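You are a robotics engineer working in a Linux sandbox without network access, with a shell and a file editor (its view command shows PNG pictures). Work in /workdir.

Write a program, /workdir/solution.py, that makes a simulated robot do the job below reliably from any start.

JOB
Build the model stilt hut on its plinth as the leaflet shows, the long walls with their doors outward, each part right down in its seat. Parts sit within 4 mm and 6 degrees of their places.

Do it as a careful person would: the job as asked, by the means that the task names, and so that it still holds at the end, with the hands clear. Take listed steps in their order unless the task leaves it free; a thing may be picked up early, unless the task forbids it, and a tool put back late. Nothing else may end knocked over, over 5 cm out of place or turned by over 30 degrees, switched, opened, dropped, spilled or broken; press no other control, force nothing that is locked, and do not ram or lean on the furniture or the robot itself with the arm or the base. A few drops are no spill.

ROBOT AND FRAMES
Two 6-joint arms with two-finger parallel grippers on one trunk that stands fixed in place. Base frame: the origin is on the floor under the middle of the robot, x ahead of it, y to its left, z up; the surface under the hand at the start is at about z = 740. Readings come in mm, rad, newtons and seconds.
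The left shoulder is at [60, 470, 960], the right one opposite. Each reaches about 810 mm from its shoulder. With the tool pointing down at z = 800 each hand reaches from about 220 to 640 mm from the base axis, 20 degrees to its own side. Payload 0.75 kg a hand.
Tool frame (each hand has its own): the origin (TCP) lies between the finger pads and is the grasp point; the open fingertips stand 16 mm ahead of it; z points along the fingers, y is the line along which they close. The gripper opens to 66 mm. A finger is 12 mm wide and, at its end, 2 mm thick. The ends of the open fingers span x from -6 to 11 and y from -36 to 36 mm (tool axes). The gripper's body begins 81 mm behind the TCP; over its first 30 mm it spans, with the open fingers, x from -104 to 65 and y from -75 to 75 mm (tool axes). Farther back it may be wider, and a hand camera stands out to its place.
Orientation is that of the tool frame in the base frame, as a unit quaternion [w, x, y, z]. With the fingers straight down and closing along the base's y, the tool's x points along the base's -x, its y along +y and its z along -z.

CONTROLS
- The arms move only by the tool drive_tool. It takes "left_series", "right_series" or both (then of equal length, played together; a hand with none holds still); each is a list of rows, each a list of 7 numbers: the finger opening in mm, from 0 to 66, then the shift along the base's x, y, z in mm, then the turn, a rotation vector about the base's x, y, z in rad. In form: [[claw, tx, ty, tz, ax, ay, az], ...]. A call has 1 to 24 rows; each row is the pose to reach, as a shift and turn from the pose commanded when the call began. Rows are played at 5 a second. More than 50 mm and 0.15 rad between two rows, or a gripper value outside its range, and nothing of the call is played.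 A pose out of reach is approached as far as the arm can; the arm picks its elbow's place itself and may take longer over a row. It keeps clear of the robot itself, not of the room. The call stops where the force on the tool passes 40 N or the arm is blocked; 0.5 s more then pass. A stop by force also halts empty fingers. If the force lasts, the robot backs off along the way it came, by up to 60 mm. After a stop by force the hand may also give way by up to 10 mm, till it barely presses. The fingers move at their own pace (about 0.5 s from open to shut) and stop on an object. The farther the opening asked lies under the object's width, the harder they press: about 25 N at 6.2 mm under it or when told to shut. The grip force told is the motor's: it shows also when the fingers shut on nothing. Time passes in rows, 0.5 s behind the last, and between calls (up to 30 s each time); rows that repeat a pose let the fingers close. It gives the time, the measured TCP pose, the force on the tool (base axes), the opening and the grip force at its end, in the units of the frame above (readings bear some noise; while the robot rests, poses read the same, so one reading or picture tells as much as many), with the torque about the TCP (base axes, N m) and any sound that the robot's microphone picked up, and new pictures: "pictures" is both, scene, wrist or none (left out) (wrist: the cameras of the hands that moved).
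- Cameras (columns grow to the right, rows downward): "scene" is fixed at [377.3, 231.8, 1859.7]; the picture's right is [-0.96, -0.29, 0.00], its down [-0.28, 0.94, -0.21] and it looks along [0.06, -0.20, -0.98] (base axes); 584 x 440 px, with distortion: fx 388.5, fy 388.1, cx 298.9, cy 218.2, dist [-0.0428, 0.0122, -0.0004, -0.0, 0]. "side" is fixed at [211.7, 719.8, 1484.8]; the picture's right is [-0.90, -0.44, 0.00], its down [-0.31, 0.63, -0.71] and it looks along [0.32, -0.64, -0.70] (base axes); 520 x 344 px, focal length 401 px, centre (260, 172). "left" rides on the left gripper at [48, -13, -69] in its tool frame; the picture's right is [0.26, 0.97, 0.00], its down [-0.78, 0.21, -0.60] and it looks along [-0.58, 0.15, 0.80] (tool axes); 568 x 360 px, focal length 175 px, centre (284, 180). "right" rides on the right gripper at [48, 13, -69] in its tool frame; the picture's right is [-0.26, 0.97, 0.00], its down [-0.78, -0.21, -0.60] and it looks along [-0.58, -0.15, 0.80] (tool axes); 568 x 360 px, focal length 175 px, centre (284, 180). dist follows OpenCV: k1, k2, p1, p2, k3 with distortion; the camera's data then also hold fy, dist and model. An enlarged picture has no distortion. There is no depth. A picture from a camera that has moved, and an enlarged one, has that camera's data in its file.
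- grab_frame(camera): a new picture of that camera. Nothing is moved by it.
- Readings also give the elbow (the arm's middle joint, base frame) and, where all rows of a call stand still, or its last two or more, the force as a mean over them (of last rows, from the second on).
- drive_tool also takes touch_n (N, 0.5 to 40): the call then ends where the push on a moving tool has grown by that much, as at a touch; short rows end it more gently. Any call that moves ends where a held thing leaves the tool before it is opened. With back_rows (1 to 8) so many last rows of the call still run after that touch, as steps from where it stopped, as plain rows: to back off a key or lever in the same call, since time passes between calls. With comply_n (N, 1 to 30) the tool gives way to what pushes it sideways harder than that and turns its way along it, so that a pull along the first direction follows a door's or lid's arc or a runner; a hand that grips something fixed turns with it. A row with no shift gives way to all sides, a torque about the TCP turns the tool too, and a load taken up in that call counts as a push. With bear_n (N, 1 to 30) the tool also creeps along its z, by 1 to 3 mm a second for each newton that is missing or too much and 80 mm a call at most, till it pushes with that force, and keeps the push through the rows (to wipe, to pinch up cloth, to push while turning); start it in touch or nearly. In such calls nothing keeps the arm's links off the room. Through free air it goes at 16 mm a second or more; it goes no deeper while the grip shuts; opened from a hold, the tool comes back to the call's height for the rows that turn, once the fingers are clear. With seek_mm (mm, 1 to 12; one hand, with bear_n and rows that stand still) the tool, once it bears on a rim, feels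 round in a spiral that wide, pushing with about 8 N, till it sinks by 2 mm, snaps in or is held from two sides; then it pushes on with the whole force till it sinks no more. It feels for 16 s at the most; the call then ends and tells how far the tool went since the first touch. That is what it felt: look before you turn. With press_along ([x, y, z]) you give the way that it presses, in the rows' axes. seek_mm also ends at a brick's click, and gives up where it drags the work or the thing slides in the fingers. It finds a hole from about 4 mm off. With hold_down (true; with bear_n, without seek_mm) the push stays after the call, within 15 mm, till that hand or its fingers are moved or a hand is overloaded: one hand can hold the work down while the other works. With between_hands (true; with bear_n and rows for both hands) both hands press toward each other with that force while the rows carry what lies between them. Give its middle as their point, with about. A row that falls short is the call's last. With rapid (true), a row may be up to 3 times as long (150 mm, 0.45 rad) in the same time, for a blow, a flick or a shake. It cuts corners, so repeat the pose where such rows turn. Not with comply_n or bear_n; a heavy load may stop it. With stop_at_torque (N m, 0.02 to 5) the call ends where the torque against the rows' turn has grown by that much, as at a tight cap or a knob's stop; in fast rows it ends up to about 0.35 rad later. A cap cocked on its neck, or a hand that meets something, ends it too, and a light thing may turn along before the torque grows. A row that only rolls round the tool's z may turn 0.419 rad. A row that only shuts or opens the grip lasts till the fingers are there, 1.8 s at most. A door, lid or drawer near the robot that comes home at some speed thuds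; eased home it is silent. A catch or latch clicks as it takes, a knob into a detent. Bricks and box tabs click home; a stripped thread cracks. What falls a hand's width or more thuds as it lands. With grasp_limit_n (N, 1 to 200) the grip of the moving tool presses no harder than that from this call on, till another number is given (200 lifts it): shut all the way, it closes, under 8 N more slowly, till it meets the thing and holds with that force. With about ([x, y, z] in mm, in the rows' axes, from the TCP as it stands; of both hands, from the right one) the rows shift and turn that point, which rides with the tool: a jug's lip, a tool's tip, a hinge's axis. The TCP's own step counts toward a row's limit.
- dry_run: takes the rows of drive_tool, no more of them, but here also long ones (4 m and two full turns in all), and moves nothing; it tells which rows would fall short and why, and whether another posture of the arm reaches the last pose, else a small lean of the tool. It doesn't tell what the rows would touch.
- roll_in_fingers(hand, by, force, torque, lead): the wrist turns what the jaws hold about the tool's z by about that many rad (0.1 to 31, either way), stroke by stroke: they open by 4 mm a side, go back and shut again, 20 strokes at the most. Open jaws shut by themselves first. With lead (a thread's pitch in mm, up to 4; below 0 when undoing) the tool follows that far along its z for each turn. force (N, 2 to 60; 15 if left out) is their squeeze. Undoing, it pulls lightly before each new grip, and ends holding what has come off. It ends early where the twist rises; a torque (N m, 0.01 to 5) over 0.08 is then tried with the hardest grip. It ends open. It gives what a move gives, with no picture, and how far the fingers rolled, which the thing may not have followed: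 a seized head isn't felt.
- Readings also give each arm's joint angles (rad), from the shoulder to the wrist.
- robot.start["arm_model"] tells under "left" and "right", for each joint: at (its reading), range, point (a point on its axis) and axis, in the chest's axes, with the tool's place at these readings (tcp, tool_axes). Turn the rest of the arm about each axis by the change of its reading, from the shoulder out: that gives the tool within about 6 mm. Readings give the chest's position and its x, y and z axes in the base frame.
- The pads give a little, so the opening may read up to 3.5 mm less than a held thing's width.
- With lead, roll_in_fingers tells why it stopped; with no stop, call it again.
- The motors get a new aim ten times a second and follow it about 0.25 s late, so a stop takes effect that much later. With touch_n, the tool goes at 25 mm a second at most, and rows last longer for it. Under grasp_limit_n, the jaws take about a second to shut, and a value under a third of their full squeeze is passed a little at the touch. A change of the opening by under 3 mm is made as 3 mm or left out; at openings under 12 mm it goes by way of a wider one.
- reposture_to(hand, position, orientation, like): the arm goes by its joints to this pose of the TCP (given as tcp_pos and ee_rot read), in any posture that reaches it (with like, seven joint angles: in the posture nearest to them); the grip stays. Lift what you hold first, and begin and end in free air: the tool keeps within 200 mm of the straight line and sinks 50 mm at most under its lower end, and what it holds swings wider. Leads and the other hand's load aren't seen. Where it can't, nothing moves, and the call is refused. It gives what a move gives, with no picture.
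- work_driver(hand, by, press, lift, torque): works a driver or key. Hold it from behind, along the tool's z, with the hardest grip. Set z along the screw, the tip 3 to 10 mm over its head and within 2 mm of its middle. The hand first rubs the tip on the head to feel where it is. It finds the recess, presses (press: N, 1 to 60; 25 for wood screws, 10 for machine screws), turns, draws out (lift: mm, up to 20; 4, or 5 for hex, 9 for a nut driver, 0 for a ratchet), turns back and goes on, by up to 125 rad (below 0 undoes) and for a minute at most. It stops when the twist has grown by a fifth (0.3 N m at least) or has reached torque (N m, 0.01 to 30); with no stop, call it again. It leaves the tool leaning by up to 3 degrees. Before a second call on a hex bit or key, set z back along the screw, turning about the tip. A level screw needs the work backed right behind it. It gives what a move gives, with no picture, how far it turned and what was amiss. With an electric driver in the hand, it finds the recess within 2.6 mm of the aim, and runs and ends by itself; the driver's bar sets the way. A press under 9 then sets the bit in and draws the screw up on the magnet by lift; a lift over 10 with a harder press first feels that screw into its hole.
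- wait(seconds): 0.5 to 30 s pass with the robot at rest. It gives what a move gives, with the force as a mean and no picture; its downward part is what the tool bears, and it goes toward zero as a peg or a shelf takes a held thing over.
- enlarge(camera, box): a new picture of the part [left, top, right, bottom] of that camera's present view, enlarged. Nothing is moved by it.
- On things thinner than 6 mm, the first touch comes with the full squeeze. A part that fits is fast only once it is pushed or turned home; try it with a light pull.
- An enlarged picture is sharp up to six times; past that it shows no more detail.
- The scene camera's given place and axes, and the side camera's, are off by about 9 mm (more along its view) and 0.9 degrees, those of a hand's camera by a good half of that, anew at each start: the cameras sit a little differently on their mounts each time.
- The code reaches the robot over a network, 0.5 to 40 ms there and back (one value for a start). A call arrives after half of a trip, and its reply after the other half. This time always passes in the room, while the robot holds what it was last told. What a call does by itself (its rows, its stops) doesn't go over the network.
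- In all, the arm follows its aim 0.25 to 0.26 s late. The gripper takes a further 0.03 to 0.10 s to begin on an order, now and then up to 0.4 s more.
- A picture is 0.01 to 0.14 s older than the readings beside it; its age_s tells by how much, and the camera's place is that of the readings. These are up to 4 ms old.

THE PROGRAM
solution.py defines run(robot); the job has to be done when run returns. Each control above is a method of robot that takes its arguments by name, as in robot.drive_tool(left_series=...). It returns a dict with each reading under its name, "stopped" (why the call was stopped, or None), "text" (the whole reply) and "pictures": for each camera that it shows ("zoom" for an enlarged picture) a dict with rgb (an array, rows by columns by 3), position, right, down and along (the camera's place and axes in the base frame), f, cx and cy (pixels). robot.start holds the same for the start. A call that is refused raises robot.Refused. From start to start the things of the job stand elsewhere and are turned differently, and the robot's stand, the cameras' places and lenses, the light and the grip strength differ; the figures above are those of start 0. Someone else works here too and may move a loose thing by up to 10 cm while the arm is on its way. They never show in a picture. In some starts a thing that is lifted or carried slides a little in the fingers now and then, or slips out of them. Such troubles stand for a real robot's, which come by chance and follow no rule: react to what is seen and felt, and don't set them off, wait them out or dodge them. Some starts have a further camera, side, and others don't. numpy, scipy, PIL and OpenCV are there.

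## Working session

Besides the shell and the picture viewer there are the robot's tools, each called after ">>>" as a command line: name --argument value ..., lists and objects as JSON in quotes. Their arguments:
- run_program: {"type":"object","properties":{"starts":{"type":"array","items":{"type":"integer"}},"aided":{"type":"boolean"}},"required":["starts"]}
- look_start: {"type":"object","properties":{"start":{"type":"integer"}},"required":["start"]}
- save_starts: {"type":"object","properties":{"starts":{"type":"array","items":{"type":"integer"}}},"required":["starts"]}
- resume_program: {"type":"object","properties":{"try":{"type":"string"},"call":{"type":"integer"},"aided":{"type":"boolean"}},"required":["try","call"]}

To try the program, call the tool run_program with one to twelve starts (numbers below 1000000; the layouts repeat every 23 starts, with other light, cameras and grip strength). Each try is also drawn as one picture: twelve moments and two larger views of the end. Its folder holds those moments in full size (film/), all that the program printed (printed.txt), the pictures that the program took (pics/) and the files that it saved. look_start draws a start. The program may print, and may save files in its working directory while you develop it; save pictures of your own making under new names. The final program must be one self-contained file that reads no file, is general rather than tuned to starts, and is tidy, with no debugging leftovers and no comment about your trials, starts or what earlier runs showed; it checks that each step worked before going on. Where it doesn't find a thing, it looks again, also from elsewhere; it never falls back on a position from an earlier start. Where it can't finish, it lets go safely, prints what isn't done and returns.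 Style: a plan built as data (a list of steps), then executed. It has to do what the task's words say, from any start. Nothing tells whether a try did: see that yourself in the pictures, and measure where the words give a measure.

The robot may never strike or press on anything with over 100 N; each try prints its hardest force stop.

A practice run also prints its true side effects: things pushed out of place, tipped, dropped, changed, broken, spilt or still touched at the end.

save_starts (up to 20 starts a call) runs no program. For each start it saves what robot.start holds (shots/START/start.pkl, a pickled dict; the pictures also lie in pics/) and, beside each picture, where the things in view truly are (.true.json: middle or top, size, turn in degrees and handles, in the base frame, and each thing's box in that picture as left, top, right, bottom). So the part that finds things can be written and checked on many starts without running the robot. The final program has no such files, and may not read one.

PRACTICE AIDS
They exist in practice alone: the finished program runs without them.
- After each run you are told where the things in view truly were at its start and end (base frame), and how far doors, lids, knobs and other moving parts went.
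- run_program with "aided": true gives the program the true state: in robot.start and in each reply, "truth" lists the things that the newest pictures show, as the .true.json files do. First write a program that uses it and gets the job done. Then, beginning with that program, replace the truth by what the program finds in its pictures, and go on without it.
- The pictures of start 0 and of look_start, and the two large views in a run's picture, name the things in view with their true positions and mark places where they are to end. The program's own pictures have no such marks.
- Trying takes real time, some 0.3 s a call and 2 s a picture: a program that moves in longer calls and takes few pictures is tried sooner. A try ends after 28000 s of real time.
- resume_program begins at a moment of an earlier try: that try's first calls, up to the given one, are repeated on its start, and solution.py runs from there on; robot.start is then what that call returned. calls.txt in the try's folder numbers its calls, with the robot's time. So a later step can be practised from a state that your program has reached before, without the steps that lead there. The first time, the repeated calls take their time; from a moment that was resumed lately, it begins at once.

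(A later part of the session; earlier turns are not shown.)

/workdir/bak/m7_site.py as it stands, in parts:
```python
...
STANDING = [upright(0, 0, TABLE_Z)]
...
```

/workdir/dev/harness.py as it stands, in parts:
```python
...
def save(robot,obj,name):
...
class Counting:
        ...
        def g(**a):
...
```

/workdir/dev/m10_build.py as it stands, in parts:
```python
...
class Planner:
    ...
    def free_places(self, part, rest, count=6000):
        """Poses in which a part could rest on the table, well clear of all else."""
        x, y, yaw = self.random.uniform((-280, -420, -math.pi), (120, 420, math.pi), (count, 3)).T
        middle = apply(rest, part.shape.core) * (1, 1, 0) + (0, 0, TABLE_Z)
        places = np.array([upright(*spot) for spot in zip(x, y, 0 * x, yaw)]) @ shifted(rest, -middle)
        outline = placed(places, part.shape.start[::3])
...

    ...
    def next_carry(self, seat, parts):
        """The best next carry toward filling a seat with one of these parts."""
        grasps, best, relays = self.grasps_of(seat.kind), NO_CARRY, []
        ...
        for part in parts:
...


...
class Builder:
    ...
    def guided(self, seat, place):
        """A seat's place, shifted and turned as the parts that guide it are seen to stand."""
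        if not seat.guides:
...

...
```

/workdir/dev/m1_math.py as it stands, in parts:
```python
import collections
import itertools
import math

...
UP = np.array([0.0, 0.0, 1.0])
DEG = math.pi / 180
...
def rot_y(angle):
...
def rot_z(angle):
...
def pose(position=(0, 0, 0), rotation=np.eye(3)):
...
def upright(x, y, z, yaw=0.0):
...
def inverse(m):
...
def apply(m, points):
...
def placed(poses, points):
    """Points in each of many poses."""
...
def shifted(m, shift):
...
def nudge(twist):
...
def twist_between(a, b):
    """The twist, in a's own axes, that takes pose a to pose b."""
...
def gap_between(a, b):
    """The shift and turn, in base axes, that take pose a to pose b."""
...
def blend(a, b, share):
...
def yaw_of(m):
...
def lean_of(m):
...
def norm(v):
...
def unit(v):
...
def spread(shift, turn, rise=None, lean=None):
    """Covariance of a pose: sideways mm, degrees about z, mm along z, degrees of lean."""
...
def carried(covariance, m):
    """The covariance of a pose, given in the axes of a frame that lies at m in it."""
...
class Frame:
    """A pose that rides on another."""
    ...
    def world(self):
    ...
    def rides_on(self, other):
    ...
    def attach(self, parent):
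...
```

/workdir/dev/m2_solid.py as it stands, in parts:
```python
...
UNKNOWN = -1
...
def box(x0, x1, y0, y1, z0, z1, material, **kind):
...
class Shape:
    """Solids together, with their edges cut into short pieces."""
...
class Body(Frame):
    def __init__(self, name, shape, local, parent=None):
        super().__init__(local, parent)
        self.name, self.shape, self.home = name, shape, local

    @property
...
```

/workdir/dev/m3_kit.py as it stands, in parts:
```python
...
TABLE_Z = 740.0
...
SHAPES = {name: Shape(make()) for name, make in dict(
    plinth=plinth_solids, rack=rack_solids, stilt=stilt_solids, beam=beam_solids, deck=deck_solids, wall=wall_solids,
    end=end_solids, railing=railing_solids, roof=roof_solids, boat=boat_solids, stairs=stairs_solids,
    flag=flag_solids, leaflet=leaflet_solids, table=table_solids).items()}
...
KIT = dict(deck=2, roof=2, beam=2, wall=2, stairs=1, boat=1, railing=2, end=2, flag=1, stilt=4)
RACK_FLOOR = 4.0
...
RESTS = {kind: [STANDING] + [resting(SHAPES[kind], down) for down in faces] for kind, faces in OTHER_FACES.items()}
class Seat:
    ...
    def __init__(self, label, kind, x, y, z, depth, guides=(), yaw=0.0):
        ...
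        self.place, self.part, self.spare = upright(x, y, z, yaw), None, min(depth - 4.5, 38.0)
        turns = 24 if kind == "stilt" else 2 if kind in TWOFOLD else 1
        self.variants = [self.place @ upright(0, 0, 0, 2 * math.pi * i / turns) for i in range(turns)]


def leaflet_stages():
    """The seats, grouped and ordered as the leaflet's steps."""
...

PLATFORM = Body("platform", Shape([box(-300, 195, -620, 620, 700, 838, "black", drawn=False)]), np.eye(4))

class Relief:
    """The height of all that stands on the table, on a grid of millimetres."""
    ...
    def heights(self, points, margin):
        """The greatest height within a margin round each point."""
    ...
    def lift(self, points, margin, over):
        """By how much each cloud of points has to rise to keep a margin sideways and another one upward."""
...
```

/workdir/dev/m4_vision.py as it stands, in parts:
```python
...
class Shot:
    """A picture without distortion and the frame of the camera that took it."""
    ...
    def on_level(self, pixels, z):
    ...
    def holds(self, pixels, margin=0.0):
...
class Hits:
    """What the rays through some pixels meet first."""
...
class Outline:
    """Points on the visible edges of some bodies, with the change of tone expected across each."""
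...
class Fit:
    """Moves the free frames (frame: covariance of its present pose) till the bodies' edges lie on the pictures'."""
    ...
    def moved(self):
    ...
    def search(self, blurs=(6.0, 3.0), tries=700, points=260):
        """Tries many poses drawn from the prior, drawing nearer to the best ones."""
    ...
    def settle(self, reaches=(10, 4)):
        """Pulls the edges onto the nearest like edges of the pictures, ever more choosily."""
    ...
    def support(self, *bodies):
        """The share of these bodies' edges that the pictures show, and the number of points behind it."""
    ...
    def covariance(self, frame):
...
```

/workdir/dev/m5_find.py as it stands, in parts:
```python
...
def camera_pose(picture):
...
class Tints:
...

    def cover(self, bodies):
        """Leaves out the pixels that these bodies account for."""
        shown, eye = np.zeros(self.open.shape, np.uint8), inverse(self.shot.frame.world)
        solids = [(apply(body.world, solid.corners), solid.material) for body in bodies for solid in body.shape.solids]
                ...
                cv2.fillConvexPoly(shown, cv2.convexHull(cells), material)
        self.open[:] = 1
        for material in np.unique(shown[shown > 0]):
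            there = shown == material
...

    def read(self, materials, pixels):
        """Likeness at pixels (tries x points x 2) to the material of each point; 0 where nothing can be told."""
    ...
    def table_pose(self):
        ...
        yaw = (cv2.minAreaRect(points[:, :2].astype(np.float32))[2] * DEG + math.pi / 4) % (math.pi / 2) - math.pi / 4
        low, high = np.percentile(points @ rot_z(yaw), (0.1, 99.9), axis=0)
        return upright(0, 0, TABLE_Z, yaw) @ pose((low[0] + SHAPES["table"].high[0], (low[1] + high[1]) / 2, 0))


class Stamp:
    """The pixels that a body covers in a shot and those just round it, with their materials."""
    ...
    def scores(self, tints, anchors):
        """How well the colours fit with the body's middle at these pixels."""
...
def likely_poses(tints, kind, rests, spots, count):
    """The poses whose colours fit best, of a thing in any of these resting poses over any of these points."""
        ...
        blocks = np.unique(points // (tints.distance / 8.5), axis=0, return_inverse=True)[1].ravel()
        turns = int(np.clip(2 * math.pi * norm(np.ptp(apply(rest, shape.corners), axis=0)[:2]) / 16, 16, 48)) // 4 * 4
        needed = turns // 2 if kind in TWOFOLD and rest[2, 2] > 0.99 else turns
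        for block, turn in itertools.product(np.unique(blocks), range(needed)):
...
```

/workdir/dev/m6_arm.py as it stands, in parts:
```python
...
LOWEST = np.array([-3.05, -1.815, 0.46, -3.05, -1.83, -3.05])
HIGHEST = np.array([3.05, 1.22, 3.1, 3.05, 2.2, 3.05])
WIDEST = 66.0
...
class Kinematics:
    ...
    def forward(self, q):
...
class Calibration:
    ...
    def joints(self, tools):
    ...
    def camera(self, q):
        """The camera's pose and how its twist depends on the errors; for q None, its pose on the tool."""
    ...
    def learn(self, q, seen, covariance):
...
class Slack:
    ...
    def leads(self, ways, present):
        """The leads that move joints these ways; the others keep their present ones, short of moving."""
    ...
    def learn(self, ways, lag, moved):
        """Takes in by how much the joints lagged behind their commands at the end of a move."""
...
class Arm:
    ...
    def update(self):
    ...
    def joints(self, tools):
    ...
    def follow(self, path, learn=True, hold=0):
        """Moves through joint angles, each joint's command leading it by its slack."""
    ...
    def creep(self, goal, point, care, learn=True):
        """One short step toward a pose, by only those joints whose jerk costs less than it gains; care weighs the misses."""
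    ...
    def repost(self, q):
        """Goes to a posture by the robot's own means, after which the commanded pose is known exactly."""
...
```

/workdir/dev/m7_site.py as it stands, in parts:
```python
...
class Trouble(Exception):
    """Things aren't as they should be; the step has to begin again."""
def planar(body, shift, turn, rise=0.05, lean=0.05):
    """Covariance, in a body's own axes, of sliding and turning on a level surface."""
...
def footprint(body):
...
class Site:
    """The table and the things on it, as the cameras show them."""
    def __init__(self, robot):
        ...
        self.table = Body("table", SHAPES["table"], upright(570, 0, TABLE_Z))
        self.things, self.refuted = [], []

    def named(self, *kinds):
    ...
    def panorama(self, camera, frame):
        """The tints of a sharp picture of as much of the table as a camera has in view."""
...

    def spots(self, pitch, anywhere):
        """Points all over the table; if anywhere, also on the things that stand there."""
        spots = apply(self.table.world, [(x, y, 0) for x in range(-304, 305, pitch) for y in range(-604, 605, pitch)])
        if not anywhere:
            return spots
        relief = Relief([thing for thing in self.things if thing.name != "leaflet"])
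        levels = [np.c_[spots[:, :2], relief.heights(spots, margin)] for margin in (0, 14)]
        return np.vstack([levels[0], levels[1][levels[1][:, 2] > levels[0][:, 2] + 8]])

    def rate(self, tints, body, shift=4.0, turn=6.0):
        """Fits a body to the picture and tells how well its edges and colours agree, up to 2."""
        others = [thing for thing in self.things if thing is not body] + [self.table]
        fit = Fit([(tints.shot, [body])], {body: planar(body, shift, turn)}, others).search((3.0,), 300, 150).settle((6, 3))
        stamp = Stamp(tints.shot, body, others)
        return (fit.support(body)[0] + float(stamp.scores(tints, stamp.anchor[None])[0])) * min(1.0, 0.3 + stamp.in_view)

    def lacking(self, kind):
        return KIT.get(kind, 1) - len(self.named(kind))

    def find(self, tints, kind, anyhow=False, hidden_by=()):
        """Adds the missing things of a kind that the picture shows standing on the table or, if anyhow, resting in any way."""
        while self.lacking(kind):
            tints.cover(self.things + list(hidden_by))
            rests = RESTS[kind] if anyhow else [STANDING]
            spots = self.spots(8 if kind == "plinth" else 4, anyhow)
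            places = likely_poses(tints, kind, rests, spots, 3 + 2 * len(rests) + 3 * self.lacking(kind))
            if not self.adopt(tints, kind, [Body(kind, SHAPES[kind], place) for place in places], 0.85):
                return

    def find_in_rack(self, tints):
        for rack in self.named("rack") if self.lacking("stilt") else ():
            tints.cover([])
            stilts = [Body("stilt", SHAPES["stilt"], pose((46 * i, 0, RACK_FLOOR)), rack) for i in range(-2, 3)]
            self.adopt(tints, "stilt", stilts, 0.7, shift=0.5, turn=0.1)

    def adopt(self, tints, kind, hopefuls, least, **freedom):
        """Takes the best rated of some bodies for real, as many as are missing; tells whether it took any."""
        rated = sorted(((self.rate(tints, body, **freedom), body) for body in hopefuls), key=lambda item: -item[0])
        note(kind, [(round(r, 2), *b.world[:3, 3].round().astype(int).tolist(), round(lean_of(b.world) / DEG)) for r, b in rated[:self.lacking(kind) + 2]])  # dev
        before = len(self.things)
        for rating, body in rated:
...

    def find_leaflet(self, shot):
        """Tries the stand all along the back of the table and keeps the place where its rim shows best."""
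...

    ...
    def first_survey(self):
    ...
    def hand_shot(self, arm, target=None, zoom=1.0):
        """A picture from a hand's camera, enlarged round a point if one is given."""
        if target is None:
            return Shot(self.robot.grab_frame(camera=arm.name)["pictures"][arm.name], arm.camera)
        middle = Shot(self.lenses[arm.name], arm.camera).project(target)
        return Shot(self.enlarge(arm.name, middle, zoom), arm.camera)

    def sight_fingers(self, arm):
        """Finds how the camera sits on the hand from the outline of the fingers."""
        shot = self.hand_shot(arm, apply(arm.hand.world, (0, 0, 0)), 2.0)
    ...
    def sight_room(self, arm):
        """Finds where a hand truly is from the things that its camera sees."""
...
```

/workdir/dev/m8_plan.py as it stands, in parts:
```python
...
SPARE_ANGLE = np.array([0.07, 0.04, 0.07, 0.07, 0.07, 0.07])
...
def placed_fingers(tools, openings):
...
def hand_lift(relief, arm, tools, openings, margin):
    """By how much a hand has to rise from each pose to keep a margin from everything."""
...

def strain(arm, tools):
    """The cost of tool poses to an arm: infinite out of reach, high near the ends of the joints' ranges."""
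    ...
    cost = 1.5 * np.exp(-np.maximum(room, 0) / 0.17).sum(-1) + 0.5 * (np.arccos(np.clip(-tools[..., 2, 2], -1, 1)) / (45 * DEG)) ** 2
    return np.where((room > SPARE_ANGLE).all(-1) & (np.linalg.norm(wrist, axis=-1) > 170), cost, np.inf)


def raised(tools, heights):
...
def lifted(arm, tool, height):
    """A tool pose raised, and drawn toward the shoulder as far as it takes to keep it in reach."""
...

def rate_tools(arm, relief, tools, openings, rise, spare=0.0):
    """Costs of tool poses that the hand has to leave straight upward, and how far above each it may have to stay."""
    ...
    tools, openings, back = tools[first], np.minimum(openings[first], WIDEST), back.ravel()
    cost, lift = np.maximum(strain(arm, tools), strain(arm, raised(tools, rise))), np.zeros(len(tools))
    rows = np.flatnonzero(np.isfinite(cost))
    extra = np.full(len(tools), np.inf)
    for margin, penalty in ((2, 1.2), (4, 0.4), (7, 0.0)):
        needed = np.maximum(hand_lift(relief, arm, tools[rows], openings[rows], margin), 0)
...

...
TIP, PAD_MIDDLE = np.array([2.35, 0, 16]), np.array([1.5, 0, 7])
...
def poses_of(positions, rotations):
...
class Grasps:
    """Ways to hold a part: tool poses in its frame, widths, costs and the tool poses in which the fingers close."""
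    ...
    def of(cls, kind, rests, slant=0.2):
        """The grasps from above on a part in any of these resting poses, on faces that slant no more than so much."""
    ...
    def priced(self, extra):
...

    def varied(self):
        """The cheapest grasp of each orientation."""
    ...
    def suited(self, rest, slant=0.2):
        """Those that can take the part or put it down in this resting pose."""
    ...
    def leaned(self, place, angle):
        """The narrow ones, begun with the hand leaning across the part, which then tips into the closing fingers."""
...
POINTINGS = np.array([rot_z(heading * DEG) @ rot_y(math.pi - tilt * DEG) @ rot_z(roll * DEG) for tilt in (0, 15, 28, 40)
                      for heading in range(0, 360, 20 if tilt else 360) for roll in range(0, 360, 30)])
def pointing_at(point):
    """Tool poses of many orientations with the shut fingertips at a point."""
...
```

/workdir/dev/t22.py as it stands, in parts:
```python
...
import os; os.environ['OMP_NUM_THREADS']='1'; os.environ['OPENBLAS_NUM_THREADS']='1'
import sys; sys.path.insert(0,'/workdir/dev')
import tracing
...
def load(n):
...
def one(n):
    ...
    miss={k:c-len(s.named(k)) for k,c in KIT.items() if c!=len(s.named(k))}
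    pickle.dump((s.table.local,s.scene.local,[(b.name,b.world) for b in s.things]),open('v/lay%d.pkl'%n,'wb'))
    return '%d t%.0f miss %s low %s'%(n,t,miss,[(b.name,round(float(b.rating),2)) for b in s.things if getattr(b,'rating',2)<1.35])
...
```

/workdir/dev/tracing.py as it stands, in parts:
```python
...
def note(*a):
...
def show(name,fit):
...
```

```bash
cd /workdir; python3 - <<'E'
import re
def sub(f,a,b):
    s=open(f).read(); assert s.count(a)==1,(f,a,s.count(a)); open(f,'w').write(s.replace(a,b))
f='dev/m5_find.py'
sub(f,'''        low, high = np.percentile(points @ rot_z(yaw), (0.1, 99.9), axis=0)
        return upright(0, 0, TABLE_Z, yaw) @ pose((low[0] + SHAPES["table"].high[0], (low[1] + high[1]) / 2, 0))
''','''
        def rim(axis, outermost):
            flat = points @ rot_z(yaw)
            strips = flat[:, 1 - axis] // 40
            return np.array([strip[outermost(strip[:, axis])] for strip in (flat[strips == s] for s in np.unique(strips))])

        near = rim(0, np.argmin)
        runs = near[len(near) // 3:] - near[:-(len(near) // 3)]
        yaw -= np.median(np.arctan2(runs[:, 0], runs[:, 1]))
        middle = np.mean([np.median(rim(1, outermost)[:, 1]) for outermost in (np.argmin, np.argmax)])
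        return upright(0, 0, TABLE_Z, yaw) @ pose((np.median(rim(0, np.argmin)[:, 0]) + SHAPES["table"].high[0], middle, 0))
''')
sub(f,'''    def cover(self, bodies):
        """Leaves out the pixels that these bodies account for."""
''','''    def cover(self, bodies, table):
        """Leaves out the pixels that these bodies account for, and trusts those off the table by half."""
''')
sub(f,'''        self.open[:] = 1
''','''        pixels = (np.indices(shown.shape)[::-1].reshape(2, -1).T + 0.5) * self.step - 0.5
        ground = apply(inverse(table.world), self.shot.on_level(pixels, TABLE_Z))
        self.open[:] = np.where((abs(ground) < table.shape.high + 5).all(1), 1, 0.5).reshape(shown.shape)
''')
sub(f,'''        turns = int(np.clip(2 * math.pi * norm(np.ptp(apply(rest, shape.corners), axis=0)[:2]) / 16, 16, 48)) // 4 * 4
''','''        turns = int(np.clip(1.25 * np.linalg.norm((apply(rest, shape.corners) - middle)[:, :2], axis=1).max(), 16, 48)) // 4 * 4
''')
f='dev/m2_solid.py'
sub(f,'''        self.name, self.shape, self.home = name, shape, local
''','''        self.name, self.shape, self.home, self.sure = name, shape, local, True
''')
f='dev/m7_site.py'
s=open(f).read()
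a=s.index('    def spots('); b=s.index('    def find_leaflet')
s=s[:a]+'''    def spots(self, pitch, anywhere):
        """Points all over the table before the leaflet; if anywhere, also on the things that stand there."""
        spots = apply(self.table.world, [(x, y, 0) for x in range(-296, 297, pitch) for y in range(-600, 601, pitch)])
        for leaflet in self.named("leaflet"):
            x, y, _ = apply(inverse(leaflet.world), spots).T
            spots = spots[(x < 0) | (abs(y) > leaflet.shape.high[1])]
        if not anywhere:
            return spots
        relief = Relief([thing for thing in self.things if thing.name != "leaflet"])
        levels = [np.c_[spots[:, :2], relief.heights(spots, margin)] for margin in (0, 14)]
        return np.vstack([levels[0], levels[1][levels[1][:, 2] > levels[0][:, 2] + 8]])

    def rate(self, tints, body):
        """Fits a body to the picture and tells how well its edges and colours agree, up to 2."""
        others = [thing for thing in self.things if thing is not body] + [self.table]
        doubt = planar(body, 4, 6) if body.parent is None else spread(0.5, 0.1, 0.05, 2)
        fit = Fit([(tints.shot, [body])], {body: doubt}, others).search((3.0,), 300, 150).settle((6, 3))
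        stamp = Stamp(tints.shot, body, others)
        return (fit.support(body)[0] + float(stamp.scores(tints, stamp.anchor[None])[0])) * min(1.0, 0.3 + stamp.in_view)

    def lacking(self, kind):
        return KIT.get(kind, 1) - len(self.named(kind))

    def find(self, tints, kind, anyhow=False, hidden_by=()):
        """Adds the missing things of a kind that the picture shows standing on the table or, if anyhow, resting in any way."""
        while self.lacking(kind):
            tints.cover(self.things + list(hidden_by), self.table)
            rests = RESTS[kind] if anyhow else [STANDING]
            spots = self.spots(8 if kind == "plinth" else 4, anyhow)
            places = likely_poses(tints, kind, rests, spots, 3 + 2 * len(rests) + 3 * self.lacking(kind))
            if kind == "flag":
                places += [place @ upright(0, 0, 0, turn * DEG) for place in places[:1] for turn in range(15, 360, 15) if place[2, 2] > 0.99]
            if not self.adopt(tints, kind, [Body(kind, SHAPES[kind], place) for place in places], 0.85):
                return

    def find_in_rack(self, tints):
        for rack in self.named("rack") if self.lacking("stilt") else ():
            tints.cover([], self.table)
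            self.adopt(tints, "stilt", [Body("stilt", SHAPES["stilt"], pose((46 * i, 0, RACK_FLOOR)), rack) for i in range(-2, 3)], 0.7)

    def adopt(self, tints, kind, hopefuls, least):
        """Takes the best rated of some bodies for real, as many as are missing; tells whether it took any."""
        rated = sorted(((self.rate(tints, body), body) for body in hopefuls), key=lambda item: -item[0])
        note(kind, [(round(r, 2), *b.world[:3, 3].round().astype(int).tolist(), round(lean_of(b.world) / DEG)) for r, b in rated[:self.lacking(kind) + 2]])  # dev
        before = len(self.things)
        for rating, body in rated:
            if rating > max(least, 0.7 * rated[0][0]) and self.lacking(kind) and not self.clashes(body):
                self.things.append(body)
                body.sure = rating > least + 0.45
                body.rating = rating  # dev
        return len(self.things) > before

    def clashes(self, body):
        """Whether a body would be where another one is, or where a closer look has shown none."""
        own, bottom = footprint(body), body.corners[:, 2].min()
        rivals = [other for other in self.things if not body.rides_on(other) and other.corners[:, 2].max() > bottom + 12]
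        overlaps = (cv2.intersectConvexConvex(own, footprint(other))[0] / cv2.contourArea(own) for other in rivals)
        return (max(overlaps, default=0) > (0.15 if bottom < TABLE_Z + 10 else 0.6)
                or any(other.name == body.name and abs(other.corners - body.corners).max() < 5 for other in self.refuted))

    def forget(self, body):
        self.things = [thing for thing in self.things if not thing.rides_on(body)]

    def follow_plinth(self, tints):
        """Finds the plinth again, with what stands on it, if it has been moved."""
        plinth, given = self.plinth, self.plinth.local
        tints.cover([], self.table)
        best = self.rate(tints, plinth), plinth.local
        for plinth.local in likely_poses(tints, "plinth", [STANDING], self.spots(8, False), 8) if best[0] < 1.4 else ():
            best = max(best, (self.rate(tints, plinth), plinth.local), key=lambda item: item[0])
        note("  plinth", best[0], gap_between(given, best[1]) * [1, 1, 1, 57, 57, 57])  # dev
        plinth.local = best[1] if norm(best[1][:3, 3] - given[:3, 3]) > 3 else given

    def check(self, tints):
        """Follows the things off the plinth, and forgets those that the picture doesn't bear out."""
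        tints.cover([], self.table)
        for thing in [thing for thing in self.things if thing.name != "leaflet" and not thing.rides_on(self.plinth)]:
            given, corners = thing.local, thing.corners
            hidden = Stamp(tints.shot, thing, self.things).in_view < 0.5
            rating = self.rate(tints, thing) + 0.2 * (thing.parent is not None)
            if hidden or abs(thing.corners - corners).max() < 4:
                thing.local = given
            if rating < 0.8 and not hidden:
                note("  gone", thing.name, thing.world[:3, 3], rating)  # dev
                self.forget(thing)
            elif rating < 1.1:
                thing.sure = False

    def complete(self, tints, hidden_by=()):
        """Looks for all that is missing."""
        self.find(tints, "rack", False, hidden_by)
        self.find_in_rack(tints)
        for kind in KIT:
            self.find(tints, kind, True, hidden_by)
        show("review", Fit([(tints.shot, self.things + [self.table])], {}).settle((3,)))  # dev

    @property
    def whole(self):
        return not any(map(self.lacking, KIT))

'''+s[b:]
open(f,'w').write(s)
E
sed -i "s/v\/lay%d.pkl'%n,'wb'/v\/lay%d.pkl'%n,'wb'/" dev/t22.py; time python3 dev/t22.py
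```

```text
23 t20 miss {} low []
24 t22 miss {} low [('stilt', 1.11)]
25 t24 miss {} low []
26 t24 miss {'boat': 1} low [('railing', 1.03)]
27 t21 miss {} low [('flag', 1.28)]
28 t21 miss {} low [('railing', 0.88)]
29 t18 miss {} low []
30 t23 miss {'boat': 1} low [('flag', 1.22)]
31 t20 miss {} low []
32 t20 miss {} low []
33 t20 miss {} low [('railing', 0.96)]
34 t21 miss {} low [('stilt', 1.3), ('flag', 1.19)]
35 t19 miss {} low [('stilt', 1.32), ('stilt', 1.31)]
36 t20 miss {} low [('stilt', 1.16)]
37 t21 miss {} low [('end', 1.24), ('end', 1.23)]
38 t26 miss {} low [('end', 1.23), ('end', 1.21), ('flag', 1.29)]
39 t22 miss {} low [('flag', 1.33)]
40 t20 miss {} low [('railing', 1.26), ('railing', 1.15), ('end', 1.35), ('flag', 1.3)]
41 t18 miss {'end': 1} low [('railing', 1.1), ('railing', 0.93), ('end', 0.98), ('flag', 1.03)]
42 t19 miss {'flag': 1} low []
43 t19 miss {} low [('end', 1.35), ('end', 1.34), ('flag', 0.97)]
44 t25 miss {} low []
45 t20 miss {} low []
real	4m1.645s
user	7m8.663s
sys	0m13.601s
```

```bash
cd /workdir; python3 - <<'E'
def sub(f,a,b):
    s=open(f).read(); assert s.count(a)==1,(f,a,s.count(a)); open(f,'w').write(s.replace(a,b))
f='dev/m8_plan.py'
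sub(f,'def strain(arm, tools):','def strain(arm, tools, caution=1.0):')
sub(f,'(room > SPARE_ANGLE).all(-1)','(room > caution * SPARE_ANGLE).all(-1)')
sub(f,'def rate_tools(arm, relief, tools, openings, rise, spare=0.0):','def rate_tools(arm, relief, tools, openings, rise, spare=0.0, caution=1.0):')
sub(f,'np.maximum(strain(arm, tools), strain(arm, raised(tools, rise))), np.zeros(len(tools))','np.maximum(strain(arm, tools, caution), strain(arm, raised(tools, rise), caution)), np.zeros(len(tools))')
sub(f,'for margin, penalty in ((2, 1.2), (4, 0.4), (7, 0.0)):','for margin, penalty in ((0, 4.0), (1, 2.5), (2, 1.2), (4, 0.4), (7, 0.0))[2 * (caution == 1):]:')
sub(f,'''    def varied(self):''','''    def joined(self, others):
        columns = zip(*((g.tools, g.widths, g.costs, g.entries) for g in [self, *others]))
        return Grasps(self.kind, *map(np.concatenate, columns))

    def varied(self):''')
f='dev/m7_site.py'
sub(f,'self.things, self.refuted = [], []','self.things, self.refuted, self.suspects = [], [], []')
sub(f,'''        if target is None:
            return Shot(self.robot.grab_frame(camera=arm.name)["pictures"][arm.name], arm.camera)
''','''        if target is None:
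            reply = self.robot.grab_frame(camera=arm.name)  # dev
            gap = gap_between(arm.shoulder @ arm.kinematics.forward(arm.q) @ arm.truth.given_mount, camera_pose(reply["pictures"][arm.name]))  # dev
            note("  crept", gap * [1, 1, 1, 57, 57, 57], arm.name + "_tcp_pos" in reply and np.subtract(reply[arm.name + "_tcp_pos"], arm.reply[arm.name + "_tcp_pos"]))  # dev
            return Shot(reply["pictures"][arm.name], arm.camera)  # dev
            return Shot(self.robot.grab_frame(camera=arm.name)["pictures"][arm.name], arm.camera)
''')
E
cat > dev/m9_hand.py <<'E'
from m8_plan import *
# ---------------------------------------------------------------- what one hand can do

FIRM, SOFT = 200, 1


def eased(first, last, rows):
    """So many steps between two sets of joint angles, shorter ones at both ends."""
    steps = np.minimum(np.minimum(np.arange(1, rows + 3), np.arange(rows + 2, 0, -1)), 3)
    return list(first + np.outer(np.cumsum(steps) / steps.sum(), last - first))


def overlap(part, tool):
    """How far the fingertips reach down past the top of a part."""
    return part.corners[:, 2].max() - placed_fingers(tool[None], [20])[0, :, 2].min()


class Hand(Arm):
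    def __init__(self, site, name):
        super().__init__(site.robot, name)
        self.site, self.held, self.squeeze = site, None, FIRM
        self.parking = self.aimed((80, 250, 1080), -85, 0, 0)

    def aimed(self, position, heading, tilt, roll):
        """A tool pose given for the left hand, in degrees, mirrored for the right one."""
        s = self.side
        return pose(np.multiply(position, (1, s, 1)), rot_z(s * heading * DEG) @ rot_y(math.pi - tilt * DEG) @ rot_z(s * roll * DEG))

    def relief(self, *without):
        return Relief([thing for thing in self.site.things if thing is not self.held and thing not in without] + [PLATFORM])

    def intrusion(self, relief, tools, margin, opening=0.0):
        """By how much the hand and what it holds would have to rise to be clear at each pose."""
        need = hand_lift(relief, self, tools, np.full(len(tools), max(self.width, opening)), margin)
        if self.held:
            need = np.maximum(need, relief.lift(placed(tools @ self.held.local, self.held.shape.start), margin, 1.0))
        return need

    # ---- moving

    def send(self, commands, **options):
        stopped = super().send(commands, **options)
        if self.held and self.width < 3:
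            part, self.held = self.held, None
            self.site.forget(part)
            raise Trouble(f"the {part.name} has slipped out of the fingers")
        return stopped

    def crossing(self, first, last):
        tools = [self.kinematics.forward(q) for q in np.linspace(first, last, 9)]
        gaps = np.array([gap_between(a, b) for a, b in zip(tools, tools[1:])])
        pace = max(np.linalg.norm(gaps[:, :3], axis=1).max() / 42, np.linalg.norm(gaps[:, 3:], axis=1).max() / 0.125)
        return eased(first, last, math.ceil(8 * pace))

    def route(self, goal, opening):
        """Joint angles that lead up, and those that lead across and down to a pose, no higher than it takes to clear everything."""
        relief, ends = self.relief(), (self.hand.world, goal)
        for level in np.arange(min(end[2, 3] for end in ends), 1150, 12):
            rises = [np.linspace(0, h, math.ceil(h / 14) + 1) for h in (max(level - end[2, 3], 0) for end in ends)]
            up, down = (np.array([lifted(self, end, h) for h in rise]) for end, rise in zip(ends, rises))
            first, last = (np.clip(self.joints(leg), LOWEST, HIGHEST) for leg in (up, down))
            across = self.crossing(first[-1], last[-1])
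            tools = np.array([self.truth.tool(q) for q in np.linspace(first[-1], last[-1], 2 * len(across))])
            drawn_in = [tool for tool in down if norm(tool[:2, 3] - goal[:2, 3]) > 2]
            if (self.intrusion(relief, tools, 12, opening).max() < -8
                    and (not drawn_in or self.intrusion(relief, np.array(drawn_in), 2, opening).max() < 0)):
                return [*first[1:], *first[1:][-1:]], [*across, *last[1:][-1:], *last[-2::-1]]
        raise Trouble("there is no free way for the hand")

    def travel(self, goal, opening=None):
        """Goes to a pose over all that stands in between; the fingers take a new opening once they are up."""
        opening = self.opening if opening is None else float(np.clip(opening, 0, WIDEST))
        (up, onward), self.bias = self.route(goal, opening), np.eye(4)
        if up and opening != self.opening:
            self.unhindered(self.follow(up))
            up = []
        self.opening = opening
        self.unhindered(self.follow(up + onward, hold=1))

    def unhindered(self, stopped):
        if stopped:
            raise Trouble(f"the {self.name} hand was stopped on its way")

    def move(self, goal, pace=5.0, learn=True):
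        """Moves the tool along a straight line, by so many mm a row."""
        start = self.hand.world
        gap = gap_between(start, goal)
        count = math.ceil(max(norm(gap[:3]) / pace, norm(gap[3:]) / 0.05, 0.1))
        self.unhindered(self.follow([self.joints(blend(start, goal, (i + 1) / count)) for i in range(count)], learn))

    def rise(self, height):
        self.move(lifted(self, self.hand.world, height), learn=False)

    def care(self, points):
        """How much each shift and turn of the tool matters when these points of it have to meet their places."""
        return 1 / np.array([0.4, 0.4, 1.2, 0.7 * DEG, 0.7 * DEG, min(0.8 * DEG, 0.8 / (norm(points[0] - points[-1]) + 1))])

    def miss(self, goal, points):
        return np.linalg.norm((apply(goal, points) - apply(self.hand.world, points))[:, :2], axis=1).max()

    def hover(self, goal, points, within, tries=4):
        """Creeps down to a pose till some points of the tool lie near enough to their places sideways."""
        while tries > 0:
            above = self.hand.world[2, 3] - goal[2, 3]
            if self.miss(goal, points) < within and -1.5 < above < 1.5:
                return
            self.unhindered(self.creep(raised(goal, 0.45 * above * (above > 5)), points.mean(0), self.care(points)))
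            tries -= above < 5 or self.hand.world[2, 3] - goal[2, 3] > 0.85 * above
            note("  hover", self.miss(goal, points), self.hand.world[2, 3] - goal[2, 3])  # dev

    def lower(self, goal, points, past=0.0, push=6.5):
        """Goes down in short steps to a pose or so far past it; tells how far above it the hand has come to rest."""
        above = aim = self.hand.world[2, 3] - goal[2, 3]
        while above > 0.7 - past and above - aim < push and aim > -past - 3.5:
            aim = max(min(aim, above) - 3.0, min(-past, aim - 1.5))
            stopped = self.creep(raised(goal, aim), points.mean(0), self.care(points) * (1, 1, 2, 1, 1, 1), learn=False)
            above = self.hand.world[2, 3] - goal[2, 3]
            note("  lower", aim, apply(self.hand.world, points.mean(0)) - apply(goal, points.mean(0)), gap_between(goal, self.hand.world)[3:] / DEG, np.array(self.reply[self.name + "_contact_force"]), stopped)  # dev
            if stopped:
                break
        return above

    def relax(self):
        """Stops pushing on what the hand touches."""
        self.send([self.q + self.slack.leads(np.zeros(6), self.commanded - self.q)])

    def set_opening(self, opening):
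        self.opening = float(np.clip(opening, 0, WIDEST))
        self.send([self.commanded] * 2)

    def set_squeeze(self, newtons):
        if newtons != self.squeeze:
            self.squeeze = newtons
            self.send([self.commanded] * 4, grasp_limit_n=newtons)

    def park(self):
        if norm(self.hand.world[:3, 3] - self.parking[:3, 3]) > 60:
            self.travel(self.parking)

    # ---- looking

    def look(self, point, sought, *doubts):
        """Corrects the poses of the hand, of the things near a point and, within the first doubt that will do, of the sought one.

        Tells how well the sought one's edges agree, and notes other things whose edges don't."""
        site = self.site
        shots = [site.hand_shot(self), site.hand_shot(self, point, 2.2)]
        known = [thing for thing in site.things if thing.name != "leaflet" and thing is not sought
                 and norm(thing.middle - point) < 170 + thing.shape.radius]
        others, given = site.things + self.fingers + [site.table], {thing: thing.local for thing in known + [sought]}
        free = {self.hand: spread(1.2, 0.3)}
        for thing in known:
            if thing.parent is None:
                free[thing] = planar(thing, 1.0, 0.3) if thing is site.plinth else planar(thing, 2.0, 2.0)
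            elif thing is not self.held:
                thing.local, free[thing] = thing.home, spread(0.5, 0.5, 0.3, 0.6)
        if known:
            Fit([(shots[0], known)], free, others).settle((6,))
        best = (-1.0,)
        for doubt in doubts:
            sought.local = given[sought]
            alone = Fit([(shot, [sought]) for shot in shots], {sought: doubt}, others, 3.0)
            support = alone.search((4.0, 2.0), 400, 200).settle((5, 3)).support(sought)[0]
            note("  alone", support, twist_between(given[sought], sought.local) * [1, 1, 1, 57, 57, 57])  # dev
            if support > best[0] + 0.06:
                best = support, sought.local, doubt
            if support > 0.9:
                break
        sought.local = given[sought]
        fit = Fit([(shot, known + [sought]) for shot in shots], {**free, sought: best[2]}, others)
        sought.local = best[1]
        support = fit.settle((4, 3)).support(sought)[0]
        show("look", fit)  # dev
        note("  each", [(t.name, t.parent is site.plinth, round(float(s), 2), int(n)) for t in known for s, n in [fit.support(t)] if n > 10 and s < 0.65])  # dev
        amiss = [thing for thing in known for share, count in [fit.support(thing)] if count > 40 and share < 0.35]
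        site.suspects += [thing for thing in amiss if thing not in site.suspects]
        for thing in amiss + [sought] * int(support < 0.45):
            thing.local = given[thing]
        seen, sought.doubt = self.hand.local, fit.covariance(sought)
        if fit.support(*known, sought)[0] > 0.55:
            self.truth.learn(self.q, self.camera.world, fit.covariance(self.hand) + spread(0.7, 0.15))
            self.bias = inverse(self.truth.tool(self.q)) @ seen
        self.update()
        note("  look", sought.name, np.array(fit.support(sought)), "all", np.array(fit.support(*known)), "bias", twist_between(np.eye(4), self.bias) * [1, 1, 1, 57, 57, 57], "sd", np.sqrt(np.diag(fit.covariance(sought))) * [1, 1, 1, 57, 57, 57])  # dev
        return support

    def behold(self, part, point, doubt):
        """Looks at a part that rests somewhere and may be so far off its pose, or askew; tells whether it is there."""
        level, askew = planar(part, doubt, 1.2 * doubt), planar(part, doubt, 1.2 * doubt, 0.7 * doubt, 1.3 * doubt)
        if part.parent is not None:
            level, askew = spread(0.7, 0.7), spread(0.7, 0.7, 0.3, doubt)
        part.sure = self.look(point, part, level, askew) > 0.55
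        part.home = part.local
        return part.sure

    def plain_view(self, tool):
        """A pose near this one in which the held part stands out well against what lies behind it."""
        part, site = self.held, self.site
        tools = np.array([lifted(self, shifted(tool, (x, y, 0)), z) for z in (0, 25) for x in (0, -24, 24) for y in (0, -24, 24)])
        fair = np.isfinite(strain(self, tools)) & (self.intrusion(self.relief(), tools, 7) < 0)
        shot = Shot(site.lenses[self.name], self.camera)
        outline = Outline(shot, [part], self.fingers)
        pixels = np.vstack([outline.pixel + step * outline.across for step in (-7, -3, 3, 7)])
        best = np.inf, tools[0]
        for option in tools[fair] if len(pixels) else ():
            shot.frame = Frame(option @ self.camera.local)
            behind = Hits(shot, [thing for thing in site.things if thing is not part], pixels).material
            alike = (behind != UNKNOWN) & (abs(PALETTE[behind] - PALETTE[part.shape.solids[0].material]).max(1) < 40)
            best = min(best, (alike.mean() + 0.0005 * norm(option[:3, 3] - tool[:3, 3]), option), key=lambda item: item[0])
        return best[1]

    # ---- taking and putting

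    def free_opening(self, relief, tool, width, most):
        """The widest opening up to so much over a width at which the fingers keep clear at a pose."""
        for extra in np.arange(most, 5, -2.0):
            opening = min(width + extra, WIDEST)
            if relief.lift(placed_fingers(tool[None], [opening]), 3, 0.0)[0] < 0:
                return opening
        return min(width + 5, WIDEST)

    def close_on(self, thing, entry, width, over):
        """Comes down from so far above a tool pose, given in a thing's frame, and shuts the fingers on so much of a width."""
        relief, pads = self.relief(thing), PAD_MIDDLE[None]
        opening = self.free_opening(relief, thing.world @ entry, width, 21)
        self.travel(lifted(self, thing.world @ entry, over + 22), opening)
        for doubt, height in ((5.0, over + 6), (1.5, min(over, 7))):
            if not self.behold(thing, apply(thing.world @ entry, PAD_MIDDLE), doubt):
                raise Trouble(f"the {thing.name} isn't where it was")
            if np.isinf(rate_tools(self, self.relief(thing), (thing.world @ entry)[None], np.array([width + 7]), 20, caution=0.4)[0][0]):
                raise Trouble(f"there is no room to take the {thing.name} this way")
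            self.hover(raised(thing.world @ entry, height), pads, 1.5)
        if self.lower(thing.world @ entry, pads) > 3:
            raise Trouble(f"the fingers don't get down to the {thing.name}")
        self.set_opening(0)
        note("  gripped", self.width, width, twist_between(thing.world @ entry, self.hand.world))  # dev
        if not -4.5 < self.width - width < 2.5:
            self.set_opening(opening)
            raise Trouble(f"the fingers don't hold the {thing.name}")

    def pick(self, part, grasp, entry, width):
        self.close_on(part, entry, width, overlap(part, part.world @ entry))
        off = twist_between(part.world @ entry, self.hand.world) * (1, 0, 1, 0, 1, 0)
        self.held, part.parent, part.local = part, self.hand, inverse(grasp @ nudge(off))
        part.doubt = self.play(0.7, 1.5, 0.3, 0.6) * (1 if np.allclose(grasp, entry) else 6)
        part.was = part.local  # dev
        self.rise(20)

    def play(self, shift, turn, across=0.1, askew=0.2):
        """The covariance of the held part's pose if it slides and turns so much between the pads."""
        sizes = [shift, across, shift, askew * DEG, turn * DEG, askew * DEG]
        return carried(np.diag(np.square(sizes)), inverse(self.held.local) @ pose(PAD_MIDDLE))

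    def holding(self, place):
        """The tool pose that puts the held part at a place."""
        return place @ inverse(self.held.local)

    def see_hold(self, *plays):
        """Finds how the part sits in the fingers now, having moved there by any of so many mm and degrees; tells whether it could."""
        part = self.held
        doubts = [part.doubt + self.play(*play) for play in plays]
        seen = self.look(apply(part.world, part.shape.middle * (1, 1, 0.3)), part, *doubts) > 0.45
        note("  in hand", twist_between(part.was, part.local) * [1, 1, 1, 57, 57, 57])  # dev
        return seen

    def check_hold(self, *plays):
        if not self.see_hold(*plays):
            raise Trouble(f"the {self.held.name} doesn't sit in the fingers as it should")
        if self.site.plinth in self.site.suspects:
            raise Trouble("the plinth isn't where it was")

    def bring(self, place):
        """Carries the held part to over a place and looks how it sits in the fingers."""
        self.travel(self.plain_view(lifted(self, self.holding(place), 16)))
        self.check_hold((0.1, 0.2), (4, 10))

    def align(self, aim, feet, within):
        """Brings these points of the held part just over their places, in the pose that aim tells as the pictures show it."""
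        self.move(lifted(self, self.holding(aim()), 12))
        self.hover(self.holding(raised(aim(), 6)), apply(self.held.local, feet), 2 * within, 2)
        self.check_hold((0.05, 0.1, 0.03, 0.05), (3, 6))
        self.hover(self.holding(raised(aim(), 2.2)), apply(self.held.local, feet), within)

    def sink(self, place, feet, past=0.0, push=6.5):
        """Lowers the held part to a place; tells how far above it it has come to rest."""
        return self.lower(self.holding(place), apply(self.held.local, feet), past, push)

    def release(self):
        part = self.held
        self.relax()
        opening, self.held = self.free_opening(self.relief(), self.hand.world, self.width + 0.5, 17), None
        part.attach(None)
        self.set_opening(opening)
        self.set_squeeze(FIRM)
        self.rise(overlap(part, self.hand.world) + 8)

    def put_down(self, place):
        part, middle = self.held, self.held.shape.middle[None]
        self.bring(place)
        self.align(lambda: place, middle, 2.5)
        above = self.sink(place, middle, 1.5)
        note("  rests", above)  # dev
        self.release()
        part.local = place
        if not self.behold(part, part.middle, 3.0):
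            raise Trouble(f"the {part.name} hasn't stayed where it was put")

    def feel_down(self, place):
        """Puts the held part down by touch, where it may not be seen well."""
        part = self.held
        self.travel(lifted(self, self.holding(place), 45))
        self.see_hold((0.5, 1), (4, 10), (10, 25, 1, 3))
        self.move(lifted(self, self.holding(place), 25))
        self.sink(place, part.shape.middle[None], 10.0)
        self.release()
        part.local, part.sure = place, False

    def press(self, part, touch, push):
        """Pushes a part down to its home with the shut fingertips; touch is their pose in its frame."""
        self.travel(lifted(self, part.world @ touch, 25), 0.0)
        self.look(apply(part.world @ touch, TIP), part, spread(0.7, 0.7, 1, 1))
        self.hover(raised(part.world @ touch, 3), TIP[None], 1.2)
        rise = apply(part.local @ touch, TIP)[2] - apply(part.home @ touch, TIP)[2]
        above = self.lower(raised(part.world @ touch, -rise), TIP[None], 1.0, push)
        note("  pressed", rise, above)  # dev
        self.rise(20)
        self.set_opening(30)
E
cat > dev/m10_choose.py <<'E'
from m9_hand import *
# ---------------------------------------------------------------- choosing how to carry a part

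Carry = collections.namedtuple("Carry", "cost hand part grasp entry width place seat")
NO_CARRY = Carry(np.inf, *[None] * 7)
RELAY_COST, AWKWARD = 3.0, 8.0


def cheapest(carries):
    return min(carries, key=lambda carry: carry.cost, default=NO_CARRY)


def carry_by(cost, hand, part, grasps, row, place, seat=None):
    return Carry(cost, hand, part, grasps.tools[row], grasps.entries[row], grasps.widths[row], place, seat)


@functools.cache
def upright_grasps(kind):
    return Grasps.of(kind, [STANDING]).suited(STANDING)


def grasps_between(kind, first, second):
    """The grasps that take a part as it lies at a first pose and put it down as at a second."""
    if max(lean_of(first), lean_of(second)) < 8 * DEG:
        return upright_grasps(kind)
    return Grasps.of(kind, [first, second], 0.5).suited(first, 0.5).suited(second)


@functools.cache
def stopovers(kind):
    """The resting poses from which a part can be stood upright, with the carries that takes and the grasps for the first."""
    found, waiting = [(STANDING, 0, upright_grasps(kind))], dict(enumerate(RESTS[kind][1:]))
    for goal, carries, _ in found:
        for i, rest in list(waiting.items()):
            grasps = grasps_between(kind, rest, goal)
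            if len(grasps):
                found.append((waiting.pop(i), carries + 1, grasps.varied()))
    return found


class Planner:
    def __init__(self, site, hands):
        self.site, self.hands, self.whim = site, hands, 0.0
        self.random = np.random.default_rng(0)

    def takes(self, part, rest, relief, leaning):
        """For each hand that has any, the priced grasps that take a part from where it is and can put it down in a resting pose."""
        grasps = grasps_between(part.name, part.world, rest)
        if leaning:
            grasps = grasps.joined([grasps.leaned(part.world, angle * DEG) for angle in (-18, -10, 10, 18)])
        costs = {hand: rate_tools(hand, relief, part.world @ grasps.entries, grasps.widths + 9, 30)[0] for hand in self.hands if len(grasps)}
        return {hand: grasps.priced(cost + self.whim * self.random.random(len(cost))) for hand, cost in costs.items() if np.isfinite(cost).any()}

    def seatings(self, hand, relief, seat, tools, widths, caution=1.0):
        """For each of some grasps: the cost of seating a part with it, the variant of the seat, and the height to let go at."""
        tools = (self.site.plinth.world @ np.array(seat.variants))[:, None] @ tools
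        rated = rate_tools(hand, relief, tools.reshape(-1, 4, 4), np.tile(widths + 5, len(tools)), seat.depth + 12, seat.spare, caution)
        costs, lifts = (a.reshape(len(tools), -1) for a in rated)
        variants = costs.argmin(0)
        return costs.min(0), variants, lifts[variants, np.arange(len(variants))]

    def free_places(self, part, rest, avoid=(), count=6000):
        """Poses in which a part could rest on the table, well clear of all else."""
        x, y, yaw = self.random.uniform((-280, -480, -math.pi), (120, 480, math.pi), (count, 3)).T
        middle = apply(rest, part.shape.core) * (1, 1, 0) + (0, 0, TABLE_Z)
        places = poses_of(np.c_[x, y, 0 * x], Rotation.from_rotvec(np.outer(yaw, UP)).as_matrix()) @ shifted(rest, -middle)
        places = self.site.table.world @ places[placed(places, part.shape.corners)[..., 0].min(1) > SHAPES["table"].low[0] + 15]
        relief = Relief([thing for thing in self.site.things if thing is not part] + list(avoid))
        return places[relief.heights(placed(places, part.shape.start[::2]), 12).max(1) < TABLE_Z + 1][:1200]

    def best_at(self, places, relief, options):
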